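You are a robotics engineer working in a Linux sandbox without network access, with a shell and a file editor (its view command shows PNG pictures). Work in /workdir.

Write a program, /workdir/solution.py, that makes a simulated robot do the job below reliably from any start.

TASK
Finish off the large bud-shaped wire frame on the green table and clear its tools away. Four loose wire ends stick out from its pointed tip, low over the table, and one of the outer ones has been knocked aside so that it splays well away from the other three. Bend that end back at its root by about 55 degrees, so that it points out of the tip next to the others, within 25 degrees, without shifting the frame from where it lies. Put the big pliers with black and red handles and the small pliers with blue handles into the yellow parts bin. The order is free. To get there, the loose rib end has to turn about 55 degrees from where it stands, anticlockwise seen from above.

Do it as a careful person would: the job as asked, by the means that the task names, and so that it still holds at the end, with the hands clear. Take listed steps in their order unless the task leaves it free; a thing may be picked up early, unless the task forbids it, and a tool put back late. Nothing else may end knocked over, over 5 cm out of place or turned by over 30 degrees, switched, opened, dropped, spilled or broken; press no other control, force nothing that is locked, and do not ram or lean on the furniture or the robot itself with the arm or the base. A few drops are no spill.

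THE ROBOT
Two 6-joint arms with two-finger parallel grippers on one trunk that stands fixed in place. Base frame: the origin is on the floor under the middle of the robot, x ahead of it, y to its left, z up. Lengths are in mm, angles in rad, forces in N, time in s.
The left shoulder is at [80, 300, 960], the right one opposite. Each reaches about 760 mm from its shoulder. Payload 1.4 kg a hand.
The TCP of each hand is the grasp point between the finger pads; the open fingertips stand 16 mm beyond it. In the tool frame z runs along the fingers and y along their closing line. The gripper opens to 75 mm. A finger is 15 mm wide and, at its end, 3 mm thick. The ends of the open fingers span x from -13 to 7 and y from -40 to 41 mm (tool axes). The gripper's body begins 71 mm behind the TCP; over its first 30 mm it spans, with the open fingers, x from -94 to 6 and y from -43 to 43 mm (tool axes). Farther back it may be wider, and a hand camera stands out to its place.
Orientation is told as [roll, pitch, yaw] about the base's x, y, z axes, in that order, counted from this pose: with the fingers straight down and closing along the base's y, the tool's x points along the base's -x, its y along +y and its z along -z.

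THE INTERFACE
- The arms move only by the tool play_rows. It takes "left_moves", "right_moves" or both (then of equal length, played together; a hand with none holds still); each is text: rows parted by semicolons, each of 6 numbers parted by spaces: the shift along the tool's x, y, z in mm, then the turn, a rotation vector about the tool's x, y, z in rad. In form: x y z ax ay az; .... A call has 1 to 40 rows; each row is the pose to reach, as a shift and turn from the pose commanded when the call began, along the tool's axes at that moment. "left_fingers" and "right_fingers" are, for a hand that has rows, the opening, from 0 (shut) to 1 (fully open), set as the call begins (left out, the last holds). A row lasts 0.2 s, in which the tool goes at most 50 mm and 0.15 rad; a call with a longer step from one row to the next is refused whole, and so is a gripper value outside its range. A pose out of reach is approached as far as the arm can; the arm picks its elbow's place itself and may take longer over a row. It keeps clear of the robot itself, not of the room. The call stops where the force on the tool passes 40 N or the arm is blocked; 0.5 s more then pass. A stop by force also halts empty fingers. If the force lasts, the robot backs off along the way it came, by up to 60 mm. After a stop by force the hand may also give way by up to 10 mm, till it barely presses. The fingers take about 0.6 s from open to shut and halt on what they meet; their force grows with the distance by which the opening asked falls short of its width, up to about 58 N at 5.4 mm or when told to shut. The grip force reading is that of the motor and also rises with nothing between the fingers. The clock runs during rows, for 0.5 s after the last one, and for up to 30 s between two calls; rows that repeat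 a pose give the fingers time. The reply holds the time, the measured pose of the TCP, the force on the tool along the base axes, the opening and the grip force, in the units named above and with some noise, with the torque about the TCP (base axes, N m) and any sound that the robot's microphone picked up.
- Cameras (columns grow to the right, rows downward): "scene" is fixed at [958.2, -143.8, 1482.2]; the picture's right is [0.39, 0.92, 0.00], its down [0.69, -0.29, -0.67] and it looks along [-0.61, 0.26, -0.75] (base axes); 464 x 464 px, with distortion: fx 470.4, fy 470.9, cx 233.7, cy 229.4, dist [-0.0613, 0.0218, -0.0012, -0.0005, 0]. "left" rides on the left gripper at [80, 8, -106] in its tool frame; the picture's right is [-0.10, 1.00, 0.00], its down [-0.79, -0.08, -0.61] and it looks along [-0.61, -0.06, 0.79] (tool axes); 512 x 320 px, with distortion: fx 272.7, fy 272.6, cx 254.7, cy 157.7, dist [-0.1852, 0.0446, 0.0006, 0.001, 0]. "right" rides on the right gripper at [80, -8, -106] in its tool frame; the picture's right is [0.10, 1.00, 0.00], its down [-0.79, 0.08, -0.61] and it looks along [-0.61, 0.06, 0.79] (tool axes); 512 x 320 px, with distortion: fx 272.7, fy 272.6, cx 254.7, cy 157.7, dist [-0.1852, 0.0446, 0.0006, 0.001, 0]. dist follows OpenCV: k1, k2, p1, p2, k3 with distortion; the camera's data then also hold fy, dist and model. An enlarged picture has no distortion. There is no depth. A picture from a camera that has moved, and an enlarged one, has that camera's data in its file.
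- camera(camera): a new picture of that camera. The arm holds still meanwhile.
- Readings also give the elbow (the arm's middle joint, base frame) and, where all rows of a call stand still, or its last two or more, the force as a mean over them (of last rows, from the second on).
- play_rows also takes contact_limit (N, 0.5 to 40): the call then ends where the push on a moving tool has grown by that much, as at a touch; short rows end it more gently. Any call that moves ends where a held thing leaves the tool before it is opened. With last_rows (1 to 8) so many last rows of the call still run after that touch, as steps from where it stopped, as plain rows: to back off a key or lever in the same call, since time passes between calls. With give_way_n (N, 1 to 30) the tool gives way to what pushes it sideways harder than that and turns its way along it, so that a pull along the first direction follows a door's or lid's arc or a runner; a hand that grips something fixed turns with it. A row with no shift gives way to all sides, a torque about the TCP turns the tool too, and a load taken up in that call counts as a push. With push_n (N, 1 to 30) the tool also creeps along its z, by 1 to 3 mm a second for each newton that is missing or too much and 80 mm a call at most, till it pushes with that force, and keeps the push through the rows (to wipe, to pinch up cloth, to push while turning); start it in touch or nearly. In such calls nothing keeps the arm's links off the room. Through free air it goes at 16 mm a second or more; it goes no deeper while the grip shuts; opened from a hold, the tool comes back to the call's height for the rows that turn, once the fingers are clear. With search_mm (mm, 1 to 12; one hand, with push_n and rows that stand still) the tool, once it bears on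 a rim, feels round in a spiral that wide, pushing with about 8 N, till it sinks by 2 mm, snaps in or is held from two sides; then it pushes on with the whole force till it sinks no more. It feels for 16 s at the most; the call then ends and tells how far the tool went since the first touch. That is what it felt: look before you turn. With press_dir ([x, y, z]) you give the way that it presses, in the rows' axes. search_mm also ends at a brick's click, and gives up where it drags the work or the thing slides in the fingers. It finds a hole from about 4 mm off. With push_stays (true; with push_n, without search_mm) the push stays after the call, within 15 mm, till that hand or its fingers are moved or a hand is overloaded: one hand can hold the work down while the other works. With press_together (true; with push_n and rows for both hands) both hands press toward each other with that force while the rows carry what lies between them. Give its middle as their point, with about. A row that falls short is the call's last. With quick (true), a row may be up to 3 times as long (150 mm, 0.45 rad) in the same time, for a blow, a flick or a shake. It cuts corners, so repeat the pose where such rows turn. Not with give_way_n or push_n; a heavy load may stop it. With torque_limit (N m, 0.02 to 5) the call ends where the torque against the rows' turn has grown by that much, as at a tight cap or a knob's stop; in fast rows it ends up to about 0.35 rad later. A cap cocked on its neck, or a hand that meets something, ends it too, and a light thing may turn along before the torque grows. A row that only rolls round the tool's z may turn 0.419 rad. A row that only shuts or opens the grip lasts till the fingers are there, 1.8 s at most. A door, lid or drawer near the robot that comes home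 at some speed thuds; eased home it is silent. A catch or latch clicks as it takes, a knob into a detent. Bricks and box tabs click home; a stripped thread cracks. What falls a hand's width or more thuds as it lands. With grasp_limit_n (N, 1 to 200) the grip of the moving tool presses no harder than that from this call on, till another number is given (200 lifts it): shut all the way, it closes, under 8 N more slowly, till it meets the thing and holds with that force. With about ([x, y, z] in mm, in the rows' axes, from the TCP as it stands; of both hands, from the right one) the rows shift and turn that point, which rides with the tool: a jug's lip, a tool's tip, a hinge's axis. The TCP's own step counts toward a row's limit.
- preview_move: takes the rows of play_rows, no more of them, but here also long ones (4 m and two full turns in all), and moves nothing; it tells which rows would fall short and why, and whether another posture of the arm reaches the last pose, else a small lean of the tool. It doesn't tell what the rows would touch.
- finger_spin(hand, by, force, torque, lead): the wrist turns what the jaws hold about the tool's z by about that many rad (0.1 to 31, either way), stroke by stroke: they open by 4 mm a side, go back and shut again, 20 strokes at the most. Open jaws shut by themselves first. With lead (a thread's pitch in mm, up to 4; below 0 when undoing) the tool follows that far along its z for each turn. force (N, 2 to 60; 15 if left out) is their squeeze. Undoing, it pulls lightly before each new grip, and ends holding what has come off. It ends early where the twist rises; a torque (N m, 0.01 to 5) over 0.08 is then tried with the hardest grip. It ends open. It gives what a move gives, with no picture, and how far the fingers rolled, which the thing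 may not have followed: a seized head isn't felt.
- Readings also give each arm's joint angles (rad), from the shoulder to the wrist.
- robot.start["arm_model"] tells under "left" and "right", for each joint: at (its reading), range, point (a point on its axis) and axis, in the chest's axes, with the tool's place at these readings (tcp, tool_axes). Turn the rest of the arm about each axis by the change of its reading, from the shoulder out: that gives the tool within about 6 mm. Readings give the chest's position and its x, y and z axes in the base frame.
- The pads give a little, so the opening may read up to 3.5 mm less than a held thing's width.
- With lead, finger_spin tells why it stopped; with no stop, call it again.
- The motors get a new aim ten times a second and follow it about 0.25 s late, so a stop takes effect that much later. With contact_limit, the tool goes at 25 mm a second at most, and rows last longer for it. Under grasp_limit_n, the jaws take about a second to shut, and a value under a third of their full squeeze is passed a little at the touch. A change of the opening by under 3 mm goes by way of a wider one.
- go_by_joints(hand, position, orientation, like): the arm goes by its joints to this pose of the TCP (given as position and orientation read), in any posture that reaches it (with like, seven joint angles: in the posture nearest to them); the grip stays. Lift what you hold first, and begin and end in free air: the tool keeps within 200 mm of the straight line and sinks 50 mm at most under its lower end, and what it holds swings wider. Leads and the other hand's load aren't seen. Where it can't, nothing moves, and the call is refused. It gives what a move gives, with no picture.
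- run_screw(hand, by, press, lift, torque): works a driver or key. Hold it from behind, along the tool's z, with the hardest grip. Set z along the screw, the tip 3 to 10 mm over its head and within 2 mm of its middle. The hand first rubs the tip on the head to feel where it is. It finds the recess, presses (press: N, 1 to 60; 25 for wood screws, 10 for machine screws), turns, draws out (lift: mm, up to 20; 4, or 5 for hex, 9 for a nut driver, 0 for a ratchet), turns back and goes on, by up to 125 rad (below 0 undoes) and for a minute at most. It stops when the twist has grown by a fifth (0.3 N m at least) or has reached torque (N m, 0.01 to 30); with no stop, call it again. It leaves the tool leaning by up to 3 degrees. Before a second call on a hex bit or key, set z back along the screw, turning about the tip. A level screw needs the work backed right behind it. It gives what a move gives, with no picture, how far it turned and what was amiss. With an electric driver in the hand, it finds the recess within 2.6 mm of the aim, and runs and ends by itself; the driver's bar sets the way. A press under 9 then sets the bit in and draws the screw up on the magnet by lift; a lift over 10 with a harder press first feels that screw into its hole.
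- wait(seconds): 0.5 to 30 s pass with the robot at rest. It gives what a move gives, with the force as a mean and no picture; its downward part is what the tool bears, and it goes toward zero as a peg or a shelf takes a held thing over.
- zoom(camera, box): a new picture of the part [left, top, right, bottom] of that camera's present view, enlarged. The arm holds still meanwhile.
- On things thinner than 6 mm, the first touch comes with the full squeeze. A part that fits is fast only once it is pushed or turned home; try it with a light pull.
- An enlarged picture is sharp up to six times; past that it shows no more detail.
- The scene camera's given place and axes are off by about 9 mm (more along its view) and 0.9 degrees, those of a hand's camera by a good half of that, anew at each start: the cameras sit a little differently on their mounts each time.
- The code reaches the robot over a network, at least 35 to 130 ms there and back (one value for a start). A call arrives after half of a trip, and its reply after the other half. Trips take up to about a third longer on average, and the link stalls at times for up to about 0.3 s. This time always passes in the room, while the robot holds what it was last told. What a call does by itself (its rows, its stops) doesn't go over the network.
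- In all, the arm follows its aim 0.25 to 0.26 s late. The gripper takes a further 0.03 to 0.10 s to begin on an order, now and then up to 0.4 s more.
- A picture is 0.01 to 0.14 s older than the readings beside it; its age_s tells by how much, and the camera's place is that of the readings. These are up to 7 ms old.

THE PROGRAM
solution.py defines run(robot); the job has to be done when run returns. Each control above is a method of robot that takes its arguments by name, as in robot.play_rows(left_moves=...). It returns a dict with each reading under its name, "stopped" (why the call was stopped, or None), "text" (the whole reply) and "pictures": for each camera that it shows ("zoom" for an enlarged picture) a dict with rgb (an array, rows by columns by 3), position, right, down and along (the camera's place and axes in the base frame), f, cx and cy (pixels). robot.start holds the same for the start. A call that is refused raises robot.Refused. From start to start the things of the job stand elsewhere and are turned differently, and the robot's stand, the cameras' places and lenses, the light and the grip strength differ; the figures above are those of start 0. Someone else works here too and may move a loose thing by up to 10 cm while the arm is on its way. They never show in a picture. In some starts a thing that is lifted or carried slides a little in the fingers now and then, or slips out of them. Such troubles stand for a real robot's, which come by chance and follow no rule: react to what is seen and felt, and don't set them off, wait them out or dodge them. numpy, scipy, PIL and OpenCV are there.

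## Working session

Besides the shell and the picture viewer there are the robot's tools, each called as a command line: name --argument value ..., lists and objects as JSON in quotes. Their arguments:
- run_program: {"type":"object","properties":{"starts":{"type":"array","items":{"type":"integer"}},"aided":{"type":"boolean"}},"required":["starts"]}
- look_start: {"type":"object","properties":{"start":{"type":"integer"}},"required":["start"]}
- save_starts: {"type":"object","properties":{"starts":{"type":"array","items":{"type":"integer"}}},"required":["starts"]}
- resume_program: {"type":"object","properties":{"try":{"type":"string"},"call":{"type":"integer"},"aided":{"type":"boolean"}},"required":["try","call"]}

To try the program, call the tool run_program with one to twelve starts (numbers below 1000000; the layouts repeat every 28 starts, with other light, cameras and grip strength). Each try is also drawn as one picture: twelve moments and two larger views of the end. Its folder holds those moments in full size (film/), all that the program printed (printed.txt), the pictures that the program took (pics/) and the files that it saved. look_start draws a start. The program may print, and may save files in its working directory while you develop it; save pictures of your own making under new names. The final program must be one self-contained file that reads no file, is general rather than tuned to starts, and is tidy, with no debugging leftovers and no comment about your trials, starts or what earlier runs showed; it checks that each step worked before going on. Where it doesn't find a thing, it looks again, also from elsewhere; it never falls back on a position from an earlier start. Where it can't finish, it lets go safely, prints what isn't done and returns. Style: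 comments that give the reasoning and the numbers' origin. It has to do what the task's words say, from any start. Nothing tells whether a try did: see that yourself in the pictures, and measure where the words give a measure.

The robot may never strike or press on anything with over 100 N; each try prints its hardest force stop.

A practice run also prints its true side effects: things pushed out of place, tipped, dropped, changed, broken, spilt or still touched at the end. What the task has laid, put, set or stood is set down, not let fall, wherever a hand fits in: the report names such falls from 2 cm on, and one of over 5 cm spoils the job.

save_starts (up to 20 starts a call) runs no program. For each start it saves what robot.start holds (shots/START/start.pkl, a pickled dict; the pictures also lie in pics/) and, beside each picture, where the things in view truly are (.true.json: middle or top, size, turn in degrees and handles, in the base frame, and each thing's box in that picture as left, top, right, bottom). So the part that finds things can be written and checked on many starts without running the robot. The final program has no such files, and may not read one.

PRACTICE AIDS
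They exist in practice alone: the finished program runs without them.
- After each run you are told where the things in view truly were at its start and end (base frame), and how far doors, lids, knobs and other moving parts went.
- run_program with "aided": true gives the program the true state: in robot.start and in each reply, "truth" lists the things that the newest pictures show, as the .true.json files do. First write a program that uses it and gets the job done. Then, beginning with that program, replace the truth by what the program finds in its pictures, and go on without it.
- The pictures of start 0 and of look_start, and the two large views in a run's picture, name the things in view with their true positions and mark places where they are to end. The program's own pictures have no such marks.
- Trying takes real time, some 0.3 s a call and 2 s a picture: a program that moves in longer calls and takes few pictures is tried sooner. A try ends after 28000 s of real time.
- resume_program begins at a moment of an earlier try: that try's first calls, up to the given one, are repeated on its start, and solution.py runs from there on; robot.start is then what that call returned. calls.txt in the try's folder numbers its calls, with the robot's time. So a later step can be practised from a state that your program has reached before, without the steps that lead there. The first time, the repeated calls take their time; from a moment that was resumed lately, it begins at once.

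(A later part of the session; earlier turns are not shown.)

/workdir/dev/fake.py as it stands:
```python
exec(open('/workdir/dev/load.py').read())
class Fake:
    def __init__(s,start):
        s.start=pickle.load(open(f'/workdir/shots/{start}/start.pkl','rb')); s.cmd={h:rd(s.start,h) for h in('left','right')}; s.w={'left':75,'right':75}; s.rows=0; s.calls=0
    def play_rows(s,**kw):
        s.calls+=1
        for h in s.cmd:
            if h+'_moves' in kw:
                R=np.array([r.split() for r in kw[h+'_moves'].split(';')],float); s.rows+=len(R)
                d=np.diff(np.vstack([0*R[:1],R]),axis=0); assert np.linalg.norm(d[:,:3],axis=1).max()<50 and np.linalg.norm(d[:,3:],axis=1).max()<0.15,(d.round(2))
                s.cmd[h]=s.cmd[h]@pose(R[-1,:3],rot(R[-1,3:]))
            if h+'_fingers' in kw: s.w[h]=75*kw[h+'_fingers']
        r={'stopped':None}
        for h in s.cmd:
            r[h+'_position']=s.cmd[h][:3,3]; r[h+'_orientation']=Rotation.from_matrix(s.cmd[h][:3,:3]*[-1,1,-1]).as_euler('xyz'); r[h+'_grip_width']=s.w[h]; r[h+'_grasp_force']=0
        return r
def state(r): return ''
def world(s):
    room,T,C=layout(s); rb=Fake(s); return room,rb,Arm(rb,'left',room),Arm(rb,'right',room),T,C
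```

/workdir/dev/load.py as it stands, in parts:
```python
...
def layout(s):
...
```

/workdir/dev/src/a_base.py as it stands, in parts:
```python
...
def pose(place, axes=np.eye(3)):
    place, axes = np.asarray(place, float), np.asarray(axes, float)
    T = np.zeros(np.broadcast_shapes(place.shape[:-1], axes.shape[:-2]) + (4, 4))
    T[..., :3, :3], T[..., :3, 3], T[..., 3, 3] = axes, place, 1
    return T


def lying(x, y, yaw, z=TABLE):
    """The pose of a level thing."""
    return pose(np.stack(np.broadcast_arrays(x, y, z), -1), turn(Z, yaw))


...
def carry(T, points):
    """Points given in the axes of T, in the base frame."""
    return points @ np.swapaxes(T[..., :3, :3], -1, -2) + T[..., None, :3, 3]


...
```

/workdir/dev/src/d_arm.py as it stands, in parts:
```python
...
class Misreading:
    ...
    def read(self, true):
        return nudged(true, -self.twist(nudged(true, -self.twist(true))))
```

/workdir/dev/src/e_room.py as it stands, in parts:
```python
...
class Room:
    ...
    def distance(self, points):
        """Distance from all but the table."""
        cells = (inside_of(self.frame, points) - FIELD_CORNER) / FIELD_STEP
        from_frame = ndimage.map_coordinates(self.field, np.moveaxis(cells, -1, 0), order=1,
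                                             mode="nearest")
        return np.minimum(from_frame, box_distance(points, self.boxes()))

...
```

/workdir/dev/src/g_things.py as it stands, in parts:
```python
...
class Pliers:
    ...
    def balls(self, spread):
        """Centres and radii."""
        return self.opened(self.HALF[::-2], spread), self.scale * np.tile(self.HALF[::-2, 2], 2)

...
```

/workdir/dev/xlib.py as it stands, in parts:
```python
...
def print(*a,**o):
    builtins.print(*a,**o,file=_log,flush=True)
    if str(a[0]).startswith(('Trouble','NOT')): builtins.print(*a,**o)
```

```bash
cd /workdir/dev/src; cat g_see.py g_things.py
```

```text
# ---------------------------------------------------------------- looking

def zoomed(robot, name, camera, points, least):
    """An enlarged view round the points, of at least that share of the picture's width."""
    lens = robot.start["pictures"][name]
    local = inside_of(camera, points)
    flat = local[:, :2] / np.maximum(local[:, 2:], 20)
    squared = np.minimum(dot(flat, flat), 1.5)[:, None]
    k1, k2 = lens["dist"][:2]
    pixels = flat * (1 + k1 * squared + k2 * squared ** 2) * lens["f"] + [lens["cx"], lens["cy"]]
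    size = np.array(lens["rgb"].shape[1::-1])
    low, high = np.clip([pixels.min(0), pixels.max(0)], 0, size)
    half = size * np.clip(((high - low) / size).max(), least, 0.98) / 2
    middle = np.clip((low + high) / 2, half, size - half - 1)
    box = [int(n) for n in np.r_[middle - half, middle + half]]
    return View(robot.zoom(camera=name, box=box)["pictures"]["zoom"])


def around(middle, reach):
    return middle + reach * grid([-1, 1], [-1, 1], [0])


def frame_wires(frame):
    return carry(frame, WIRE), WIRE_WAY @ frame[:3, :3].T


def find_frame(robot, wide):
    """The frame's pose, and the correction that puts the scene camera right relative to it.

    Its model slides over the table, first square to the robot, then turned by up to 40 degrees.
    The best places are checked in an enlarged picture. There about 0.4 of the model meets a wire,
    as the rest is hidden or lost in highlights; by chance it is less than half of that."""
    view = View(wide)
    wires = Wires(view, 800)
    contrast = wires.contrast(2.5)
    places = grid(np.arange(450, 900, 6), np.arange(-150, 400, 6), [TABLE])
    for yaws in np.radians([0]), np.radians(np.arange(-40, 41, 4)):
        guesses = []
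        for yaw in yaws:
            points = WIRE[::6] @ turn(Z, yaw).T
            score = sample(contrast, view.project(places[:, None] + points)[0]).mean(1)
            for _ in range(5):
                best = places[score.argmax()]
                score[np.linalg.norm(places - best, axis=1) < 15] = -1
                frame = lying(*best[:2], yaw)
                guesses.append((*wires.align(*frame_wires(frame), view.pose)[:2], frame))
        for _, camera, frame in sorted(guesses, key=lambda guess: -guess[0])[:2]:
            close = zoomed(robot, "scene", view.pose, carry(frame, WIRE), 0.3)
            close_wires = Wires(close, 800)
            lens = np.linalg.inv(view.pose) @ close.pose
            share, camera, _ = close_wires.align(*frame_wires(frame), camera @ lens)
            share, camera, _ = close_wires.align(*frame_wires(frame), camera)
            print("scene share", round(share, 2))  # DBG
            if share > 0.2:
                # The picture fixes the camera relative to the frame. Of the base frame it says
                # nothing, so keep the camera's given place and heading over the table.
                camera = camera @ np.linalg.inv(lens)
                back = pose(0 * Z, turn(Z, twist_between(camera, view.pose)[2]))
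                back[:2, 3] = (view.pose - back @ camera)[:2, 3]
                return back @ frame, back @ camera @ np.linalg.inv(view.pose)
    return None


def register(view, frame, doubt):
    """Lay the frame's model on a view whose pose is in doubt by that twist. Returns the seen
    wires, the camera's true pose and the information on it, or None. The wires are so alike that
    the alignment needs a close start, so it gets several, from rolls of up to 6 degrees."""
    points, ways = frame_wires(frame)
    pixels, depth = view.project(points)
    half = np.array(view.rgb.shape[1::-1]) / 2
    near = (depth > 50) & (np.abs(pixels - half) < half + 0.1 * view.f).all(1)
    if near.sum() < 200:
        return None
    points, ways, depth = points[near], ways[near], depth[near]
    distance = np.percentile(depth, 30)
    wires = Wires(view, distance)
    tilt = np.linalg.norm(doubt[:3])
    reach = min(1.5 * tilt + 1.5 * np.linalg.norm(doubt[3:]) / distance, 0.2)
    contrast = wires.contrast(2.5)
    sight = unit(points.mean(0) - view.pose[:3, 3])
    results = [wires.align(points, ways, view.pose)]
    for roll in np.radians([0] if tilt < 0.02 else np.arange(-6, 7, 2)):
        rolled = nudged(view.pose, np.r_[roll * sight, 0, 0, 0])
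        for part in points[depth < 1.2 * distance], points[::2]:
            results.append(wires.align(points, ways, wires.slide(part, rolled, reach, contrast)))
    share, camera, information = wires.align(points, ways, max(results, key=lambda r: r[0])[1])
    print("reg %.2f" % share, np.round(twist_between(view.pose, camera) * ([57] * 3 + [1] * 3)).astype(int).tolist(), end=" ")  # DBG
    return (wires, camera, information) if share > 0.25 else None


def fit_fingers(shots, mount):
    """The shift of the fingers that lays their outline on edges in pictures at several openings,
    and the share of it that does."""
    # Traced in pictures: the pad's far edge, the tip, and the finger's back.
    outline = along_line([(-20, 0, 3.3), (-6, 0, 16.3), (3.6, 0, 16), (4, 2.5, 16), (2.8, 8, -10),
                          (4.6, 10.5, -19)], 2)
    fingers = []
    for view, opening in shots:
        # The root of the brightness makes an edge in the shade count as much as a lit one.
        slopes = np.gradient(np.sqrt(blur(view.rgb, 1.2) + 5), axis=(1, 0))
        for side in 1, -1:
            points = (outline + Y * opening / 2) * [1, side, 1]
            ways = unit(np.gradient(view.project(points, mount)[0], axis=0))
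            fingers.append((view, points, ways, slopes))

    def cost(shifts):
        shares = []
        for view, points, ways, slopes in fingers:
            pixels = view.project(points + shifts[:, None], mount)[0].astype(np.float32)
            du, dv = (cv2.remap(slope, pixels, None, cv2.INTER_LINEAR) for slope in slopes)
            shares.append(np.tanh(np.linalg.norm(du * ways[:, 1:] - dv * ways[:, :1], axis=-1)))
        return -np.mean(shares, (0, 2))
    shift, least = search(cost, [-16] * 3, [16] * 3, 25000, 10)
    return shift, -least


def without_hand(view, mount, opening):
    """Strike out the pixels that show the hand: both fingers, and the slide between their roots."""
    fingers = HAND[HAND[:, 4] != 0]
    pixels = view.project(fingers[:, :3] + opening * fingers[:, 4:] * Y, mount)[0].astype(np.int32)
    hand = np.zeros(view.valid.shape, np.uint8)
    for part in fingers[:, 4] > 0, fingers[:, 4] < 0, fingers[:, 0] < -75:
        cv2.fillConvexPoly(hand, cv2.convexHull(pixels[part]), 1)
    view.valid &= cv2.dilate(hand, disc(9)) == 0
    return view


class Eye:
    """A hand's camera. Each look at the frame also teaches the arm where it truly is."""

    def __init__(self, arm):
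        self.arm, self.room = arm, arm.room
        self.mount = np.linalg.inv(arm.read_pose) @ View(arm.robot.start["pictures"][arm.name]).pose
        self.knows_fingers = False

    @property
    def camera(self):
        return self.arm.misreading.true(self.arm.read_pose) @ self.mount

    def look(self):
        """The colours of the whole picture, placed where the camera truly is."""
        arm = self.arm
        arm.rest()
        view = View(arm.robot.camera(camera=arm.name)["pictures"][arm.name])
        view.pose = self.camera
        return Colours(without_hand(view, np.linalg.inv(arm.fingers) @ self.mount,
                                    arm.reading("grip_width")))

    def study(self, points, least):
        """The wires round these points and the camera's pose in the frame's axes; None if the
        frame doesn't show. Only an enlarged picture is sharp enough for that."""
        arm, frame = self.arm, self.room.frame
        arm.rest()
        view = zoomed(arm.robot, arm.name, self.camera, points, least)
        mount = np.linalg.inv(arm.read_pose) @ view.pose
        view.pose = arm.misreading.true(arm.read_pose) @ mount
        doubt = arm.misreading.doubt(arm.read_pose)
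        found = register(view, frame, np.sqrt(np.diag(doubt)))
        if not found:
            return None
        wires, camera, information = found
        # The camera's twist, told about the TCP, with 0.1 degrees and 0.5 mm for the model.
        shift = np.eye(6)
        shift[3:, :3] = np.cross(arm.pose[:3, 3] - camera[:3, 3], np.eye(3))
        noise = (shift @ np.linalg.inv(information + 1e-4 * np.eye(6)) @ shift.T
                 + np.diag(np.repeat([0.002, 0.5], 3) ** 2))
        hand = camera @ np.linalg.inv(mount)
        surprise = twist_between(arm.misreading.true(arm.read_pose), hand)
        print("chi %.0f" % (surprise @ np.linalg.solve(doubt + noise, surprise)), end=" ")  # DBG
        # This sum of six squares should be about 6. Ten times that means the wrong wires.
        if surprise @ np.linalg.solve(doubt + noise, surprise) > 60:
            return None
        arm.misreading.learn(arm.read_pose, hand, noise)
        return wires, np.linalg.inv(frame) @ camera

    def find_fingers(self):
        """The camera sits some millimetres off its given place; the fingers show by how much."""
        arm, shots = self.arm, []
        for opening in 20, OPEN:
            arm.grip(opening)
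            view = zoomed(arm.robot, arm.name, self.mount, grid([-3], [-55, 55], [-10, 35]), 0.3)
            shots.append((view, arm.reading("grip_width")))
        shift, share = fit_fingers(shots, self.mount)
        print("fingers", shift, round(share, 2))  # DBG
        self.knows_fingers = share > 0.45  # about half of the outline has to meet an edge
        if self.knows_fingers:
            arm.fingers = pose(shift)

    def vantages(self, target, distance, margin, count=5000):
        """Free poses from which the target shows just past the fingertips, the nearest first."""
        arm = self.arm
        swing = np.arctan2(*(target - arm.base)[1::-1])
        axes = (turn(Z, DICE.normal(swing, 0.4, count))
                @ turn(Y, np.pi - DICE.uniform(-0.2, 1.3, count))
                @ turn(X, DICE.normal(0, 0.3, count)) @ turn(Z, DICE.uniform(-1.8, 1.8, count)))
        rays = unit(DICE.uniform([-0.4, -0.35, 1], [0.4, -0.1, 1], (count, 3)))
        seen = carry(self.mount, rays * DICE.uniform(*distance, (count, 1)))
        return arm.nearest_free(pose(target - dot(axes, seen[:, None]), axes), margin)

    def stands(self, target, distance, margin, dip, count):
        """Go to one stand after another, and yield there. Each looks down on the target by at
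        least dip (rad), and from 0.5 rad aside of all earlier ones."""
        lines = np.zeros((1, 3))
        for _ in range(count):
            poses = self.vantages(target, distance, margin)
            sights = unit(target - (poses @ self.mount)[:, :3, 3])
            good = (sights[:, 2] < -np.sin(dip)) & ((sights @ lines.T).max(1) < np.cos(0.5))
            if good.any():
                lines = np.r_[lines, sights[good][:1]]
                self.arm.go(poses[good][0], margin, step=30)
                yield poses[good][0]

    def calibrate(self):
        """Two studies of the side of the frame that is nearest to this arm; from afar, and with a
        wide margin, as the hand may be off by some centimetres at first."""
        arm = self.arm
        target = carry(self.room.frame, np.array([-150, 90, 130] if arm.side > 0 else TIP))[0]
        for _ in self.stands(target, (350, 450), 55, 0.55, 6):
            self.study(around(target, 80), 0.55)
            if not self.knows_fingers:
                self.find_fingers()
            if len(arm.misreading.noises) > 1 and self.knows_fingers:
                return
        if not arm.misreading.noises or not self.knows_fingers:
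            raise Trouble(f"the {arm.name} hand's camera can't make out the frame and its fingers")


# ---------------------------------------------------------------- finding the loose things

def ramp(value, zero, one):
    return np.clip((value - zero) / (one - zero), 0, 1).astype(np.float32)


class Colours:
    """How well each pixel of a view matches each colour, from 0 to 1. Ratios of the channels
    hardly change with the light. Typical pixels: cloth 60 140 40, bin 200 160 45 (130 90 10 in
    its shade), wood 190 135 80, red grip 170 55 50, blue grip 45 80 150."""

    def __init__(self, view):
        self.view = view
        red, green, blue = np.moveaxis(blur(view.rgb, 0.8) + 3, -1, 0) * view.valid + 1e-3
        warm = ramp(blue / red, 0.75, 0.6) * ramp(red / green, 0.85, 1.0)
        hue = (green - blue) / np.maximum(red - blue, 1)  # 0 for red, 1 for yellow
        self.cloth = ramp(green / np.maximum(red, blue), 1.1, 1.35)
        self.yellow = warm * ramp(hue, 0.5, 0.6)
        self.wood = warm * ramp(hue, 0.3, 0.4) * ramp(hue, 0.72, 0.62)
        self.red = ramp(red / np.maximum(green, blue), 1.5, 2.0)
        self.blue = ramp(blue / red, 1.4, 1.9) * ramp(blue / green, 1.1, 1.3)
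        # Dark or vivid pixels may be a hand or pliers in front of what is sought.
        lit = ramp(green / np.percentile(green[view.valid], 90), 0.4, 0.6)
        self.pale = lit * (1 - np.maximum(self.red, self.blue))
        self.behind = np.maximum(self.cloth, 0.5 * self.pale)


def box_hits(poses, size, origin, rays):
    """For boxes that stand at these poses: which rays hit them, and where they enter and leave."""
    axes = poses[:, :3, :3].astype(np.float32)
    start = (origin - poses[:, None, :3, 3]).astype(np.float32) @ axes
    ways = rays.astype(np.float32) @ axes + 1e-9
    low, high = ((np.float32(size * corner) - start) / ways for corner in ([-1, -1, 0], 1))
    enter, leave = np.minimum(low, high).max(-1), np.maximum(low, high).min(-1)
    return enter < leave, start + enter[..., None] * ways, start + leave[..., None] * ways


def bin_cover(poses, origin, rays):
    """Which rays meet yellow: not those on the label, nor those that leave over the low front."""
    hit, enter, leave = box_hits(poses, BIN_SIZE, origin, rays)
    for (x, y, z), half, low, high in ((enter.T, 53, 30, 53), (leave.T, BIN_MOUTH, BIN_FRONT, 999)):
        hit &= ~((y < 0.1 - BIN_SIZE[1]) & (np.abs(x) < half) & (low < z) & (z < high)).T
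    return hit


def mandrel_cover(poses, origin, rays):
    return box_hits(poses, MANDREL_SIZE * [0.8, 0.8, 1], origin, rays)[0]


class Outline:
    """Pixels on both sides of the edge of a coloured patch, most of them close to it, to lay a
    solid's outline on."""

    def __init__(self, colours, colour, patch, cover):
        view, self.cover = colours.view, cover
        weights = np.where(patch, 1, -colours.behind * (colour < 0.5))
        from_edge = sum(ndimage.distance_transform_edt(side) for side in (patch, ~patch))
        chance = (np.abs(weights) / (from_edge + np.sqrt(patch.sum()) / 30) ** 2).ravel()
        chosen = DICE.choice(patch.size, 1200, p=chance / chance.sum())
        pixels = np.transpose(np.unravel_index(chosen, patch.shape)[::-1])
        self.origin, self.rays = view.pose[:3, 3], view.rays(pixels) @ view.pose[:3, :3].T
        self.wanted = patch.ravel()[chosen]

    def misfit(self, poses):
        """The share of pixels on the wrong side; for many poses at once, a fifth of them do."""
        few = slice(None, None, 5 if len(poses) > 1000 else 1)
        return (self.cover(poses, self.origin, self.rays[few]) != self.wanted[few]).mean(1)

    def fit(self, near, reach, swivel):
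        """The best pose within reach and swivel of near. Its height may be off by 12 mm, as the
        camera's is. A step from near costs a little, which settles what the view leaves open."""
        def poses(steps):
            return near @ lying(*steps.T[:2], steps[:, 3], steps[:, 2])

        def cost(steps):
            stray = np.abs(steps[:, :3]) @ [4 / reach, 4 / reach, 1]
            return self.misfit(poses(steps)) + stray / 1000
        limits = np.array([reach, reach, 12, swivel])
        step = search(cost, -limits, limits, 4000, 10)[0]
        return poses(step[None])[0], self.misfit(poses(step[None]))[0]


def patches(colours, colour, size):
    """Patches of a colour that could be a solid of this size on the table, the largest first, each
    with a rough pose. One that covers 15 % of the solid's side gathers the smaller ones near it."""
    view = colours.view
    mask = cv2.morphologyEx((colour > 0.5).astype(np.uint8), cv2.MORPH_OPEN, disc(3))
    _, labels, stats, middles = cv2.connectedComponentsWithStats(mask)
    places = view.on_plane(middles, TABLE + size[2] / 2)
    scales = view.f / np.maximum(view.project(places)[1], 1)
    shares = stats[:, cv2.CC_STAT_AREA] / scales ** 2 / (2 * size[1] * size[2])
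    good = (shares > 0.03) & (np.abs(places[:, :2] - [500, 100]) < [400, 650]).all(1)
    good[0] = False
    for k in np.argsort(-shares * good)[:min(good.sum(), 3)]:
        if shares[k] > 0.15:
            parts = good & (np.linalg.norm(places - places[k], axis=1) < 1.5 * size[1])
            yield parts[labels], lying(*places[k, :2], 0)


def see_bin(room, colours):
    """Note where the bin stands; whether most of it showed. It isn't quite a box, so up to a fifth
    of the outline's pixels may misfit. Where the view doesn't tell its two ends apart, they stay
    as they were."""
    for patch, rough in patches(colours, colours.yellow, BIN_SIZE):
        outline = Outline(colours, colours.yellow, patch, bin_cover)
        best, misfit = outline.fit(rough, 110, np.pi)
        if room.bin is not None:
            near, still = outline.fit(room.bin, 30, 0.15)
            best = near if still < misfit + 0.02 else best
        fits = [outline.fit(lying(*best[:2, 3], heading(best) + flip), 15, 0.1)
                for flip in (0, np.pi)]
        (found, misfit), (other, worse) = sorted(fits, key=lambda fit: fit[1])
        corners = colours.view.project(carry(found, BIN_SIZE * grid([-1, 1], [-1, 1], [0, 1])))[0]
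        whole = sample(colours.view.valid.astype(np.float32), corners).sum() > 4.5
        print("bin %.3f %.3f" % (misfit, worse), whole, found[:3, 3].round(), round(np.degrees(heading(found))), end=" ")  # DBG
        if misfit < 0.2 and (whole or room.bin is None):
            sure = whole and worse - misfit > 0.03
            turned = room.bin is not None and found[:3, 1] @ room.bin[:3, 1] < 0
            room.move_bin(other if turned and not sure else found)
            room.knows_front |= sure
            return whole
    return False


def follow_bin(room, colours):
    """From right over the bin only a part of it shows, so it is only sought close to where it was.
    Whether it is there."""
    for patch, _ in patches(colours, colours.yellow, BIN_SIZE):
        outline = Outline(colours, colours.yellow, patch, bin_cover)
        found, misfit = outline.fit(lying(*room.bin[:2, 3], heading(room.bin)), 40, 0.2)
        print("bin %.3f" % misfit, found[:3, 3].round(), end=" ")  # DBG
        if misfit < 0.12:
            room.move_bin(found)
            return True
    return False


def see_mandrel(room, colours):
    """Note where the mandrel stands, if it shows. The bin's shaded walls and the furniture look
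    like wood too, so it has to stand on the cloth, and to fit twice as well at a new place."""
    for patch, rough in patches(colours, colours.wood, MANDREL_SIZE):
        if room.bin is None or apart(rough, room.bin) > 350:
            found, misfit = Outline(colours, colours.wood, patch, mandrel_cover).fit(rough, 50, 0.8)
            print("mandrel %.3f" % misfit, found[:2, 3].round(), end=" ")  # DBG
            ring = colours.view.project(carry(found, 40 * turn(Z, np.arange(0, 6.2, 0.2))[:, 0]))[0]
            moved = room.mandrel is not None and apart(found, room.mandrel) > 40
            if misfit < (0.075 if moved else 0.15) and sample(colours.cloth, ring).mean() > 0.4:
                room.mandrel = found
                return


class Pliers:
    """A pair of pliers. Its axes sit half way along it, at half its thickness; x points to the
    jaws. Both pairs have the same outline, the blue one at 0.8 of the size."""

    # One half of the big pair from the jaw's tip to the handle's end, traced in pictures, as
    # balls: x, y, radius. The rivet is at x = 50 and the grips begin at x = 28.
    HALF = along_line([(101, 1, 3.5), (85, 5, 6.5), (65, 7, 8), (45, 6, 7.5), (33, 9.5, 4.5),
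                       (26, 11.5, 7.5), (-7, 19, 7.5), (-30, 22.5, 7.5), (-50, 23, 7.5),
                       (-70, 22, 7.3), (-98, 18, 7)], 6)
    RIVET, WIDEST = 50 * X, 0.58  # they open by up to 32 degrees

    def __init__(self, name, scale, colour, coloured_to):
        self.name, self.scale, self.colour = name, scale, colour
        self.rest = 9.5 * scale  # height of its middle when it lies
        self.pose, self.spread, self.stowed = None, 0.05, False
        # A pattern of points and their weights for two maps, "not the ground" and the grips'
        # colour: for each, the mean over the pliers less the mean beside and beyond them.
        x, y, radius = self.HALF.T
        aside = np.multiply.outer([0, -0.55, 0.55, -1.45, 1.45], radius)
        points = np.stack([x + 0 * aside, y + aside], -1).reshape(-1, 2)
        on = np.repeat([True] * 3 + [False] * 2, len(x))
        kept = on | (points[:, 1] > 2)
        ends = grid([106.5, 108, 110], [0, 2, 4]), grid([-107, -108.5, -110], [15, 18, 21])
        points = np.vstack([points[kept], *ends])
        on = np.r_[on[kept], [False] * 18]
        coloured = on & (points[:, 0] < 26) & (points[:, 0] > coloured_to)
        plain = ~coloured & (~on | (points[:, 0] > -45))
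        self.pattern = points
        self.weights = np.tile([on / on.sum() - ~on / (~on).sum(),
                                coloured / coloured.sum() - plain / plain.sum()], 2) / 2

    def opened(self, half, spread):
        """Points of one half as those of both, with the pliers opened by spread (rad)."""
        ray = half[:, 0] - self.RIVET[0] + 1j * half[:, 1]
        ray = ray * np.exp(0.5j * np.multiply.outer(spread, np.sign(ray.real)))
        halves = [np.stack([ray.real, side * ray.imag, 0 * ray.real], -1) for side in (1, -1)]
        return self.scale * (self.RIVET + np.concatenate(halves, -2))

    def balls(self, spread):
        """Centres and radii."""
        return self.opened(self.HALF[::-2], spread), self.scale * np.tile(self.HALF[::-2, 2], 2)

    def boxes(self):
        """One round the handles and one round the jaws."""
        boxes = [[(-38, 0, 0), (67, 31 + 65 * self.spread, 9.5)],
                 [(66, 0, 0), (39, 15 + 15 * self.spread, 9.5)]]
        return placed(self.pose, self.scale * np.array(boxes))

    def flat(self, T):
        """That pose, laid on the table."""
        return lying(*T[:2, 3], heading(T), TABLE + self.rest)

    def bow(self, side, spread):
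        """Axes in the bow of the handle on that side (1 or -1; 0 is between the two)."""
        swung = pose(self.scale * self.RIVET, turn(Z, -side * spread / 2))
        return swung @ pose(self.scale * (np.multiply.outer(side, 22.7 * Y) - 86 * X))

    def maps(self, colours):
        grips = getattr(colours, self.colour)
        ground = np.maximum.reduce([colours.cloth, colours.yellow, colours.pale])
        return np.where(colours.view.valid, 0.5 - ground, 0), grips

    def fit(self, colours, near, swivels, reaches, side=0):
        """The best pose with a bow within these turns about, and shifts along, the axes of near;
        its spread; and its score, which is 2 for a perfect match."""
        maps = self.maps(colours)
        limits = np.r_[swivels, reaches]

        def poses(steps):
            bows = near @ pose(steps[..., 3:6], rot(steps[..., :3]))
            return bows @ np.linalg.inv(self.bow(side, steps[..., 6]))

        def cost(steps):
            points = carry(poses(steps), self.opened(self.pattern, steps[:, 6]))
            pixels = colours.view.project(points)[0].astype(np.float32)
            score = sum(cv2.remap(image, pixels, None, cv2.INTER_LINEAR) @ weights
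                        for image, weights in zip(maps, self.weights))
            return np.abs(steps[:, :6]) @ np.repeat([0.1, 0.001], 3) - score
        step, least = search(cost, np.r_[-limits, 0], np.r_[limits, self.WIDEST], 6000, 12)
        return poses(step), step[6], -least

    def find(self, colours):
        """Like fit, but anywhere on the table: the pattern slides over a map of it, at all
        headings and three spreads."""
        step, height = 3, TABLE + self.rest
        xs, ys = np.arange(150, 800, step), np.arange(-450, 800, step)
        places = grid(xs, ys, [height]).reshape(len(xs), len(ys), 3)
        pixels = colours.view.project(places)[0].astype(np.float32)
        flats = [blur(cv2.remap(image, pixels, None, cv2.INTER_LINEAR), 0.8)
                 for image in self.maps(colours)]
        guesses = []
        for yaw, spread in grid(np.radians(np.arange(0, 360, 5)), [0.05, 0.28, 0.5]):
            points = self.opened(self.pattern, spread) @ turn(Z, yaw).T
            cells = np.round(points / step).astype(int) + 44
            score = 0
            for flat, weights in zip(flats, self.weights):
                kernel = np.zeros((89, 89), np.float32)
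                np.add.at(kernel, (cells[:, 0], cells[:, 1]), weights)
                score = score + cv2.filter2D(flat, -1, kernel, borderType=cv2.BORDER_CONSTANT)
            guesses.append((score.max(), pose(places.reshape(-1, 3)[score.argmax()], turn(Z, yaw))))
        near = max(guesses, key=lambda guess: guess[0])[1]
        return self.fit(colours, near @ self.bow(0, 0), [0, 0, 0.12], [12, 12, 10])
```

```bash
cd /workdir/dev; cp -r src src_v5; cat > t_lf.py <<'E'
exec(open('/workdir/dev/fake.py').read())
def sp(room,p,hs):
    c,r=p.balls(0.05)
    return [int((room.distance(carry(pose(h*Z)@p.pose,c))-r).min()) for h in hs]
for s in range(28):
    room,T,C=layout(s); o='%2d'%s
    for p in room.pliers:
        room.target=p
        o+=' | %s %s'%(p.name,sp(room,p,(0,25,50,75)) if p.pose is not None else None)
    print(o)
room,T,C=layout(0); p=room.pliers[0]; room.target=p; p.pose=lying(455,164,np.radians(-19),729.5)@pose([0,12.5,0]); print(sp(room,p,(0,20,25,50,75)))
E
OMP_NUM_THREADS=1 timeout 500 python3 t_lf.py
```

```text
 0 | big [21, 27, 45, 44] | blue [22, 25, 31, 31]
 1 | big [68, 71, 80, 71] | blue [41, 41, 41, 41]
 2 | big [46, 50, 62, 52] | blue [41, 43, 55, 67]
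 3 | big [54, 54, 54, 54] | blue [11, 11, 11, 11]
 4 | big [41, 45, 52, 56] | blue [40, 42, 54, 64]
 5 | big [37, 41, 44, 32] | blue [17, 17, 17, 17]
 6 | big [23, 23, 23, 23] | blue [92, 92, 92, 92]
 7 | big [35, 35, 35, 42] | blue [64, 66, 74, 89]
 8 | big [33, 33, 33, 39] | blue [14, 14, 14, 14]
 9 | big [82, 67, 54, 45] | blue [12, 12, 12, 12]
10 | big [59, 45, 32, 20] | blue [53, 49, 52, 55]
11 | big [66, 52, 40, 29] | blue [64, 65, 74, 80]
12 | big [57, 60, 71, 83] | blue [53, 55, 63, 63]
13 | big [30, 34, 50, 50] | blue [32, 34, 48, 61]
14 | big [32, 32, 32, 32] | blue [39, 39, 39, 39]
15 | big [61, 61, 61, 63] | blue [39, 39, 39, 39]
16 | big [34, 34, 34, 40] | blue [59, 59, 59, 59]
17 | big [41, 45, 58, 60] | blue [40, 42, 54, 73]
18 | big [61, 64, 74, 89] | blue [61, 63, 72, 75]
19 | big [48, 48, 48, 48] | blue [36, 36, 36, 36]
20 | big [93, 93, 93, 90] | blue [32, 32, 32, 32]
21 | big [67, 70, 68, 58] | blue [35, 34, 34, 35]
22 | big [34, 39, 34, 24] | blue [40, 43, 55, 59]
23 | big [47, 47, 47, 49] | blue [76, 76, 76, 76]
24 | big [78, 65, 53, 41] | blue [38, 38, 38, 38]
25 | big [38, 42, 56, 75] | blue [37, 39, 44, 46]
26 | big [30, 30, 30, 38] | blue [18, 18, 18, 18]
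27 | big [59, 45, 32, 20] | blue [27, 27, 27, 27]
[-2, -19, -23, -45, -62]
```

```bash
cd /workdir/runs; grep -c "WAY" 03[3-9]*/log.txt | tr '\n' ' '; echo; grep -ho "WAY [0-9]*" 03[3-9]*/log.txt | sort | uniq -c; grep -h "^in hand" 03[4-7]*/log.txt | cut -c1-110 | head -120; cat ../dev/xlib.py ../dev/x10.py
```

```text
034_start34/log.txt:0 034_start38/log.txt:2 034_start48/log.txt:1 034_start52/log.txt:1 034_start55/log.txt:3 035_start27/log.txt:1 036_start27/log.txt:1 037_start57/log.txt:0 037_start58/log.txt:1 037_start65/log.txt:3 037_start68/log.txt:0 037_start82/log.txt:0 038_start68/log.txt:0 039_start68/log.txt:0 
      2 WAY 100
      2 WAY 200
      9 WAY 50
in hand [np.float64(0.99), np.float64(0.97), np.float64(0.54), np.float64(0.53)] spread 0.07 [-0.9 -0.6 -2.8  
in hand [np.float64(0.95), np.float64(0.95), np.float64(0.69), np.float64(0.66)] spread 0.06 [-5.   4.2 -0.8  
in hand [np.float64(1.26), np.float64(1.21), np.float64(0.97), np.float64(0.5)] spread 0.13 [ 0.9 -2.4 -2.8 -1
in hand [np.float64(1.15), np.float64(1.12), np.float64(0.89), np.float64(0.72)] spread 0.01 [ 1.6 -0.2 -1.3 -
in hand [np.float64(1.35), np.float64(1.3), np.float64(0.94), np.float64(0.73)] spread 0.02 [-2.5 -0.4 -0.6 -4
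in hand [np.float64(1.2), np.float64(1.17), np.float64(0.95), np.float64(0.84)] spread 0.05 [-1.6  1.7 -3.4 -4
in hand [np.float64(1.53), np.float64(1.52), np.float64(1.27), np.float64(1.07)] spread 0.08 [-4.5  2.6 -2.4 -
in hand [np.float64(1.27), np.float64(1.21), np.float64(0.93), np.float64(0.73)] spread 0.12 [-1.4  1.5  4.2 -
in hand [np.float64(1.27), np.float64(1.24), np.float64(0.92), np.float64(0.77)] spread 0.07 [ 5.4  0.   4.  -
in hand [np.float64(1.48), np.float64(1.45), np.float64(1.07), np.float64(0.85)] spread 0.04 [-1.3  0.4  3.3 -
in hand [np.float64(1.5), np.float64(1.47), np.float64(1.04), np.float64(0.85)] spread 0.04 [-4.4 -1.4  3.2 -3
in hand [np.float64(0.56), np.float64(0.54), np.float64(0.47), np.float64(0.28)] spread 0.13 [ 2.8  1.1  0.9  
in hand [np.float64(0.54), np.float64(0.53), np.float64(0.39), np.float64(0.29)] spread 0.01 [ 0.   2.2  2.6 -
in hand [np.float64(0.63), np.float64(0.54), np.float64(0.43), np.float64(0.44)] spread 0.12 [ 0.3 -4.5 -3.5  
in hand [np.float64(0.68), np.float64(0.66), np.float64(0.49), np.float64(0.47)] spread 0.10 [ 0.1 -0.1 -2.6 -
in hand [np.float64(0.99), np.float64(1.01), np.float64(0.94), np.float64(0.45)] spread 0.08 [-8.6  4.2 -1.6 -
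in hand [np.float64(1.21), np.float64(1.16), np.float64(0.9), np.float64(0.55)] spread 0.11 [-7.2 -0.7  1.2  0
in hand [np.float64(0.92), np.float64(0.84), np.float64(0.45), np.float64(0.55)] spread 0.05 [ 0.2 -1.5 -0.9 -
in hand [np.float64(0.82), np.float64(0.74), np.float64(0.4), np.float64(0.52)] spread 0.03 [-1.3 -1.2 -0.6 -3
in hand [np.float64(1.45), np.float64(1.44), np.float64(1.22), np.float64(1.02)] spread 0.17 [-1.2  3.6  0.6 -
in hand [np.float64(1.25), np.float64(1.22), np.float64(0.69), np.float64(0.56)] spread 0.17 [ 3.5  0.5 -2.5 -
in hand [np.float64(0.94), np.float64(0.87), np.float64(0.62), np.float64(0.66)] spread 0.00 [ 0.1 -1.7 -2.4  
in hand [np.float64(1.41), np.float64(1.24), np.float64(0.84), np.float64(0.76)] spread 0.01 [-1.2 -0.1 -1.2 -
in hand [np.float64(0.94), np.float64(0.84), np.float64(0.43), np.float64(0.58)] spread 0.01 [-1.2  0.2 -2.7 -
in hand [np.float64(1.03), np.float64(0.97), np.float64(0.69), np.float64(0.56)] spread 0.56 [-0.3  0.8 -2.  -
in hand [np.float64(0.84), np.float64(0.73), np.float64(0.4), np.float64(0.56)] spread 0.00 [-2.4 -0.5 -1.8 -6
in hand [np.float64(0.85), np.float64(0.7), np.float64(0.46), np.float64(0.55)] spread 0.03 [-1.5 -1.3 -1.3 -2
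in hand [np.float64(1.29), np.float64(1.27), np.float64(1.17), np.float64(0.8)] spread 0.06 [ 3.  -4.4 -1.4 -1
in hand [np.float64(1.32), np.float64(1.29), np.float64(1.15), np.float64(0.85)] spread 0.06 [ 0.7 -2.8 -1.3 -
in hand [np.float64(1.33), np.float64(1.33), np.float64(1.25), np.float64(0.85)] spread 0.04 [-0.6 -0.8 -1.3 -
in hand [np.float64(1.37), np.float64(1.3), np.float64(1.13), np.float64(1.05)] spread 0.11 [-7.2 -0.  -1.5  2
in hand [np.float64(1.51), np.float64(1.5), np.float64(1.28), np.float64(1.09)] spread 0.02 [-2.9  1.4 -1.9  2
in hand [np.float64(1.37), np.float64(1.38), np.float64(1.17), np.float64(1.0)] spread 0.00 [ 4.4  3.2 -2.1 -3
in hand [np.float64(1.52), np.float64(1.47), np.float64(1.29), np.float64(0.97)] spread 0.51 [-8.6  0.8 -2.1 -
in hand [np.float64(1.34), np.float64(1.34), np.float64(1.22), np.float64(1.1)] spread 0.00 [-8.6  3.5 -4.4  0
in hand [np.float64(1.41), np.float64(1.44), np.float64(1.3), np.float64(1.16)] spread 0.00 [-6.   3.5 -1.6 -3
in hand [np.float64(0.99), np.float64(0.96), np.float64(0.52), np.float64(0.54)] spread 0.05 [ 0.5  0.1 -1.  -
in hand [np.float64(1.02), np.float64(1.01), np.float64(0.74), np.float64(0.52)] spread 0.06 [ 0.3  2.6 -1.6 -
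in hand [np.float64(0.68), np.float64(0.67), np.float64(0.52), np.float64(0.44)] spread 0.23 [ -1.2   2.8  -3.
in hand [np.float64(0.35), np.float64(0.4), np.float64(0.36), np.float64(0.58)] spread 0.43 [  7.4  81.1  -3.9
in hand [np.float64(0.98), np.float64(0.98), np.float64(0.73), np.float64(0.5)] spread 0.24 [ 8.4  4.5 -2.4 -2
in hand [np.float64(1.02), np.float64(0.99), np.float64(0.73), np.float64(0.52)] spread 0.01 [-0.  -0.3 -1.5 -
in hand [np.float64(0.65), np.float64(0.66), np.float64(0.41), np.float64(0.45)] spread 0.00 [-1.4  2.9 -3.3 -
in hand [np.float64(1.03), np.float64(1.0), np.float64(0.79), np.float64(0.78)] spread 0.11 [ 1.9 -4.6  3.6  3
in hand [np.float64(1.46), np.float64(1.45), np.float64(1.17), np.float64(0.95)] spread 0.07 [ 7.5  1.2  1.2  
in hand [np.float64(1.06), np.float64(1.01), np.float64(0.83), np.float64(0.63)] spread 0.05 [ 1.7  1.2 -0.4  
in hand [np.float64(0.97), np.float64(0.93), np.float64(0.76), np.float64(0.36)] spread 0.05 [ 1.8  1.3 -3.  -
in hand [np.float64(0.99), np.float64(0.92), np.float64(0.77), np.float64(0.39)] spread 0.10 [-1.8 -1.6 -1.7 -
in hand [np.float64(1.3), np.float64(1.27), np.float64(1.15), np.float64(0.8)] spread 0.11 [ 2.  -1.1  1.3  1.
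in hand [np.float64(1.26), np.float64(1.23), np.float64(1.12), np.float64(0.8)] spread 0.09 [-3.7 -4.6  1.9  0
in hand [np.float64(1.47), np.float64(1.44), np.float64(1.33), np.float64(1.06)] spread 0.03 [ 0.6 -0.3 -1.9  
in hand [np.float64(1.48), np.float64(1.44), np.float64(1.34), np.float64(1.09)] spread 0.06 [-0.3  1.7 -0.2  
in hand [np.float64(1.38), np.float64(1.36), np.float64(1.26), np.float64(0.74)] spread 0.10 [ 0.3 -3.9 -1.6 -
in hand [np.float64(1.35), np.float64(1.32), np.float64(1.18), np.float64(0.68)] spread 0.09 [ 0.1 -2.8 -2.9 -
in hand [np.float64(1.31), np.float64(1.29), np.float64(1.1), np.float64(0.79)] spread 0.00 [ 2.3  3.3 -3.6 -2
in hand [np.float64(1.22), np.float64(1.2), np.float64(0.94), np.float64(0.92)] spread 0.03 [-1.6  1.9 -1.7  0
in hand [np.float64(1.09), np.float64(1.08), np.float64(0.87), np.float64(0.77)] spread 0.00 [-2.1  1.4 -2.5 -
in hand [np.float64(1.31), np.float64(1.28), np.float64(0.96), np.float64(0.69)] spread 0.04 [ 0.7  3.   2.6 -
in hand [np.float64(1.38), np.float64(1.33), np.float64(1.16), np.float64(0.75)] spread 0.03 [ 0.7  0.1  1.5 -
in hand [np.float64(1.3), np.float64(1.25), np.float64(1.07), np.float64(0.78)] spread 0.02 [-2.4 -1.9  2.1 -2
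in hand [np.float64(1.02), np.float64(0.98), np.float64(0.4), np.float64(0.7)] spread 0.03 [-1.3 -0.8 -2.2 -0.
in hand [np.float64(1.03), np.float64(0.94), np.float64(0.45), np.float64(0.72)] spread 0.04 [-1.4  1.1 -1.7 -
in hand [np.float64(1.38), np.float64(1.37), np.float64(1.05), np.float64(0.91)] spread 0.15 [ 0.2  3.4  0.   
in hand [np.float64(1.41), np.float64(1.36), np.float64(1.03), np.float64(0.62)] spread 0.03 [-0.  -1.1 -1.9 -
in hand [np.float64(1.36), np.float64(1.31), np.float64(0.99), np.float64(0.66)] spread 0.02 [-1.1 -1.7 -2.1 -


np.set_printoptions(suppress=True,precision=1,linewidth=200)
def state(robot):
    if 'truth' not in robot.start: return ''
    out={}; T={}
    for t in LAST[0].get('truth',[]):
        T[t['name']]=t
        if 'loose' in t['name'] and abs(t['now'])>1.5: out[t['name'][14:]]=(round(55-t['now'],1),*map(int,t['pivot'])) if t['name']=='loose rib end' else t['now']
    for n,k in(('combination pliers',12.5),('small blue pliers',10),('parts bin',0)):
        if n in T and not BEND[0]:
            t=T[n]; a=np.radians(t['yaw']); c=np.array(t['centre'])+k*np.array([-np.sin(a),np.cos(a),0]); out[n[:4]]=(*map(int,c),int(t['yaw']),int(t['tilt']))
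    return out
LAST=[{}]; CAM=['left']; BEND=[0]
_play=Arm.play
_mv=open('moves.txt','w')
def _p(self,rp,**o):
    CAM[0]=self.name; a=self.read_pose; l=self.lead.copy(); r=_play(self,rp,**o); LAST[0]=self.reply
    q0,qg,q1=joints_for(self.base,np.array([a,rp[-1],self.read_pose]))
    _mv.write(repr([self.name,float(self.reply['time_s']),len(rp),*(np.round(v,4).tolist() for v in(q0,qg,q1,l,twist_between(self.read_pose,rp[-1])[3:],self.reading('ft_force'))),r])+'\n'); _mv.flush()
    import traceback
    for t in self.reply.get('truth',[]):
        if 'end' in t['name'] and 'loose' not in t['name'] and 'upright' not in t['name'] and t['name'] not in _was:
            _was[t['name']]=(*t['centre'],None); open('ends.txt','a').write('%s %s %s\n'%(t['name'],t['pivot'],t['centre']))
        if t['name'] in('large wire frame','parts bin','thick wooden mandrel','raised wire end tip'):
            v=(*t['centre'],t.get('yaw') and t['yaw']%360)
            if _was.get(t['name'],v)!=v: print('\nMOVED',t['name'],_was[t['name']],v,self.reply['time_s'],[f.name for f in traceback.extract_stack()[-5:-1]])
            _was[t['name']]=v
    return r
_was={}
Arm.play=_p
_bend=Job.bend
def _b(self):
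    BEND[0]=1; return _bend(self)
Job.bend=_b
# keep the tool's reply short: the log goes to a file
import builtins
_log=open('log.txt','w')
def print(*a,**o):
    builtins.print(*a,**o,file=_log,flush=True)
    if str(a[0]).startswith(('Trouble','NOT')): builtins.print(*a,**o)
STEPS=slice(0,3)
```

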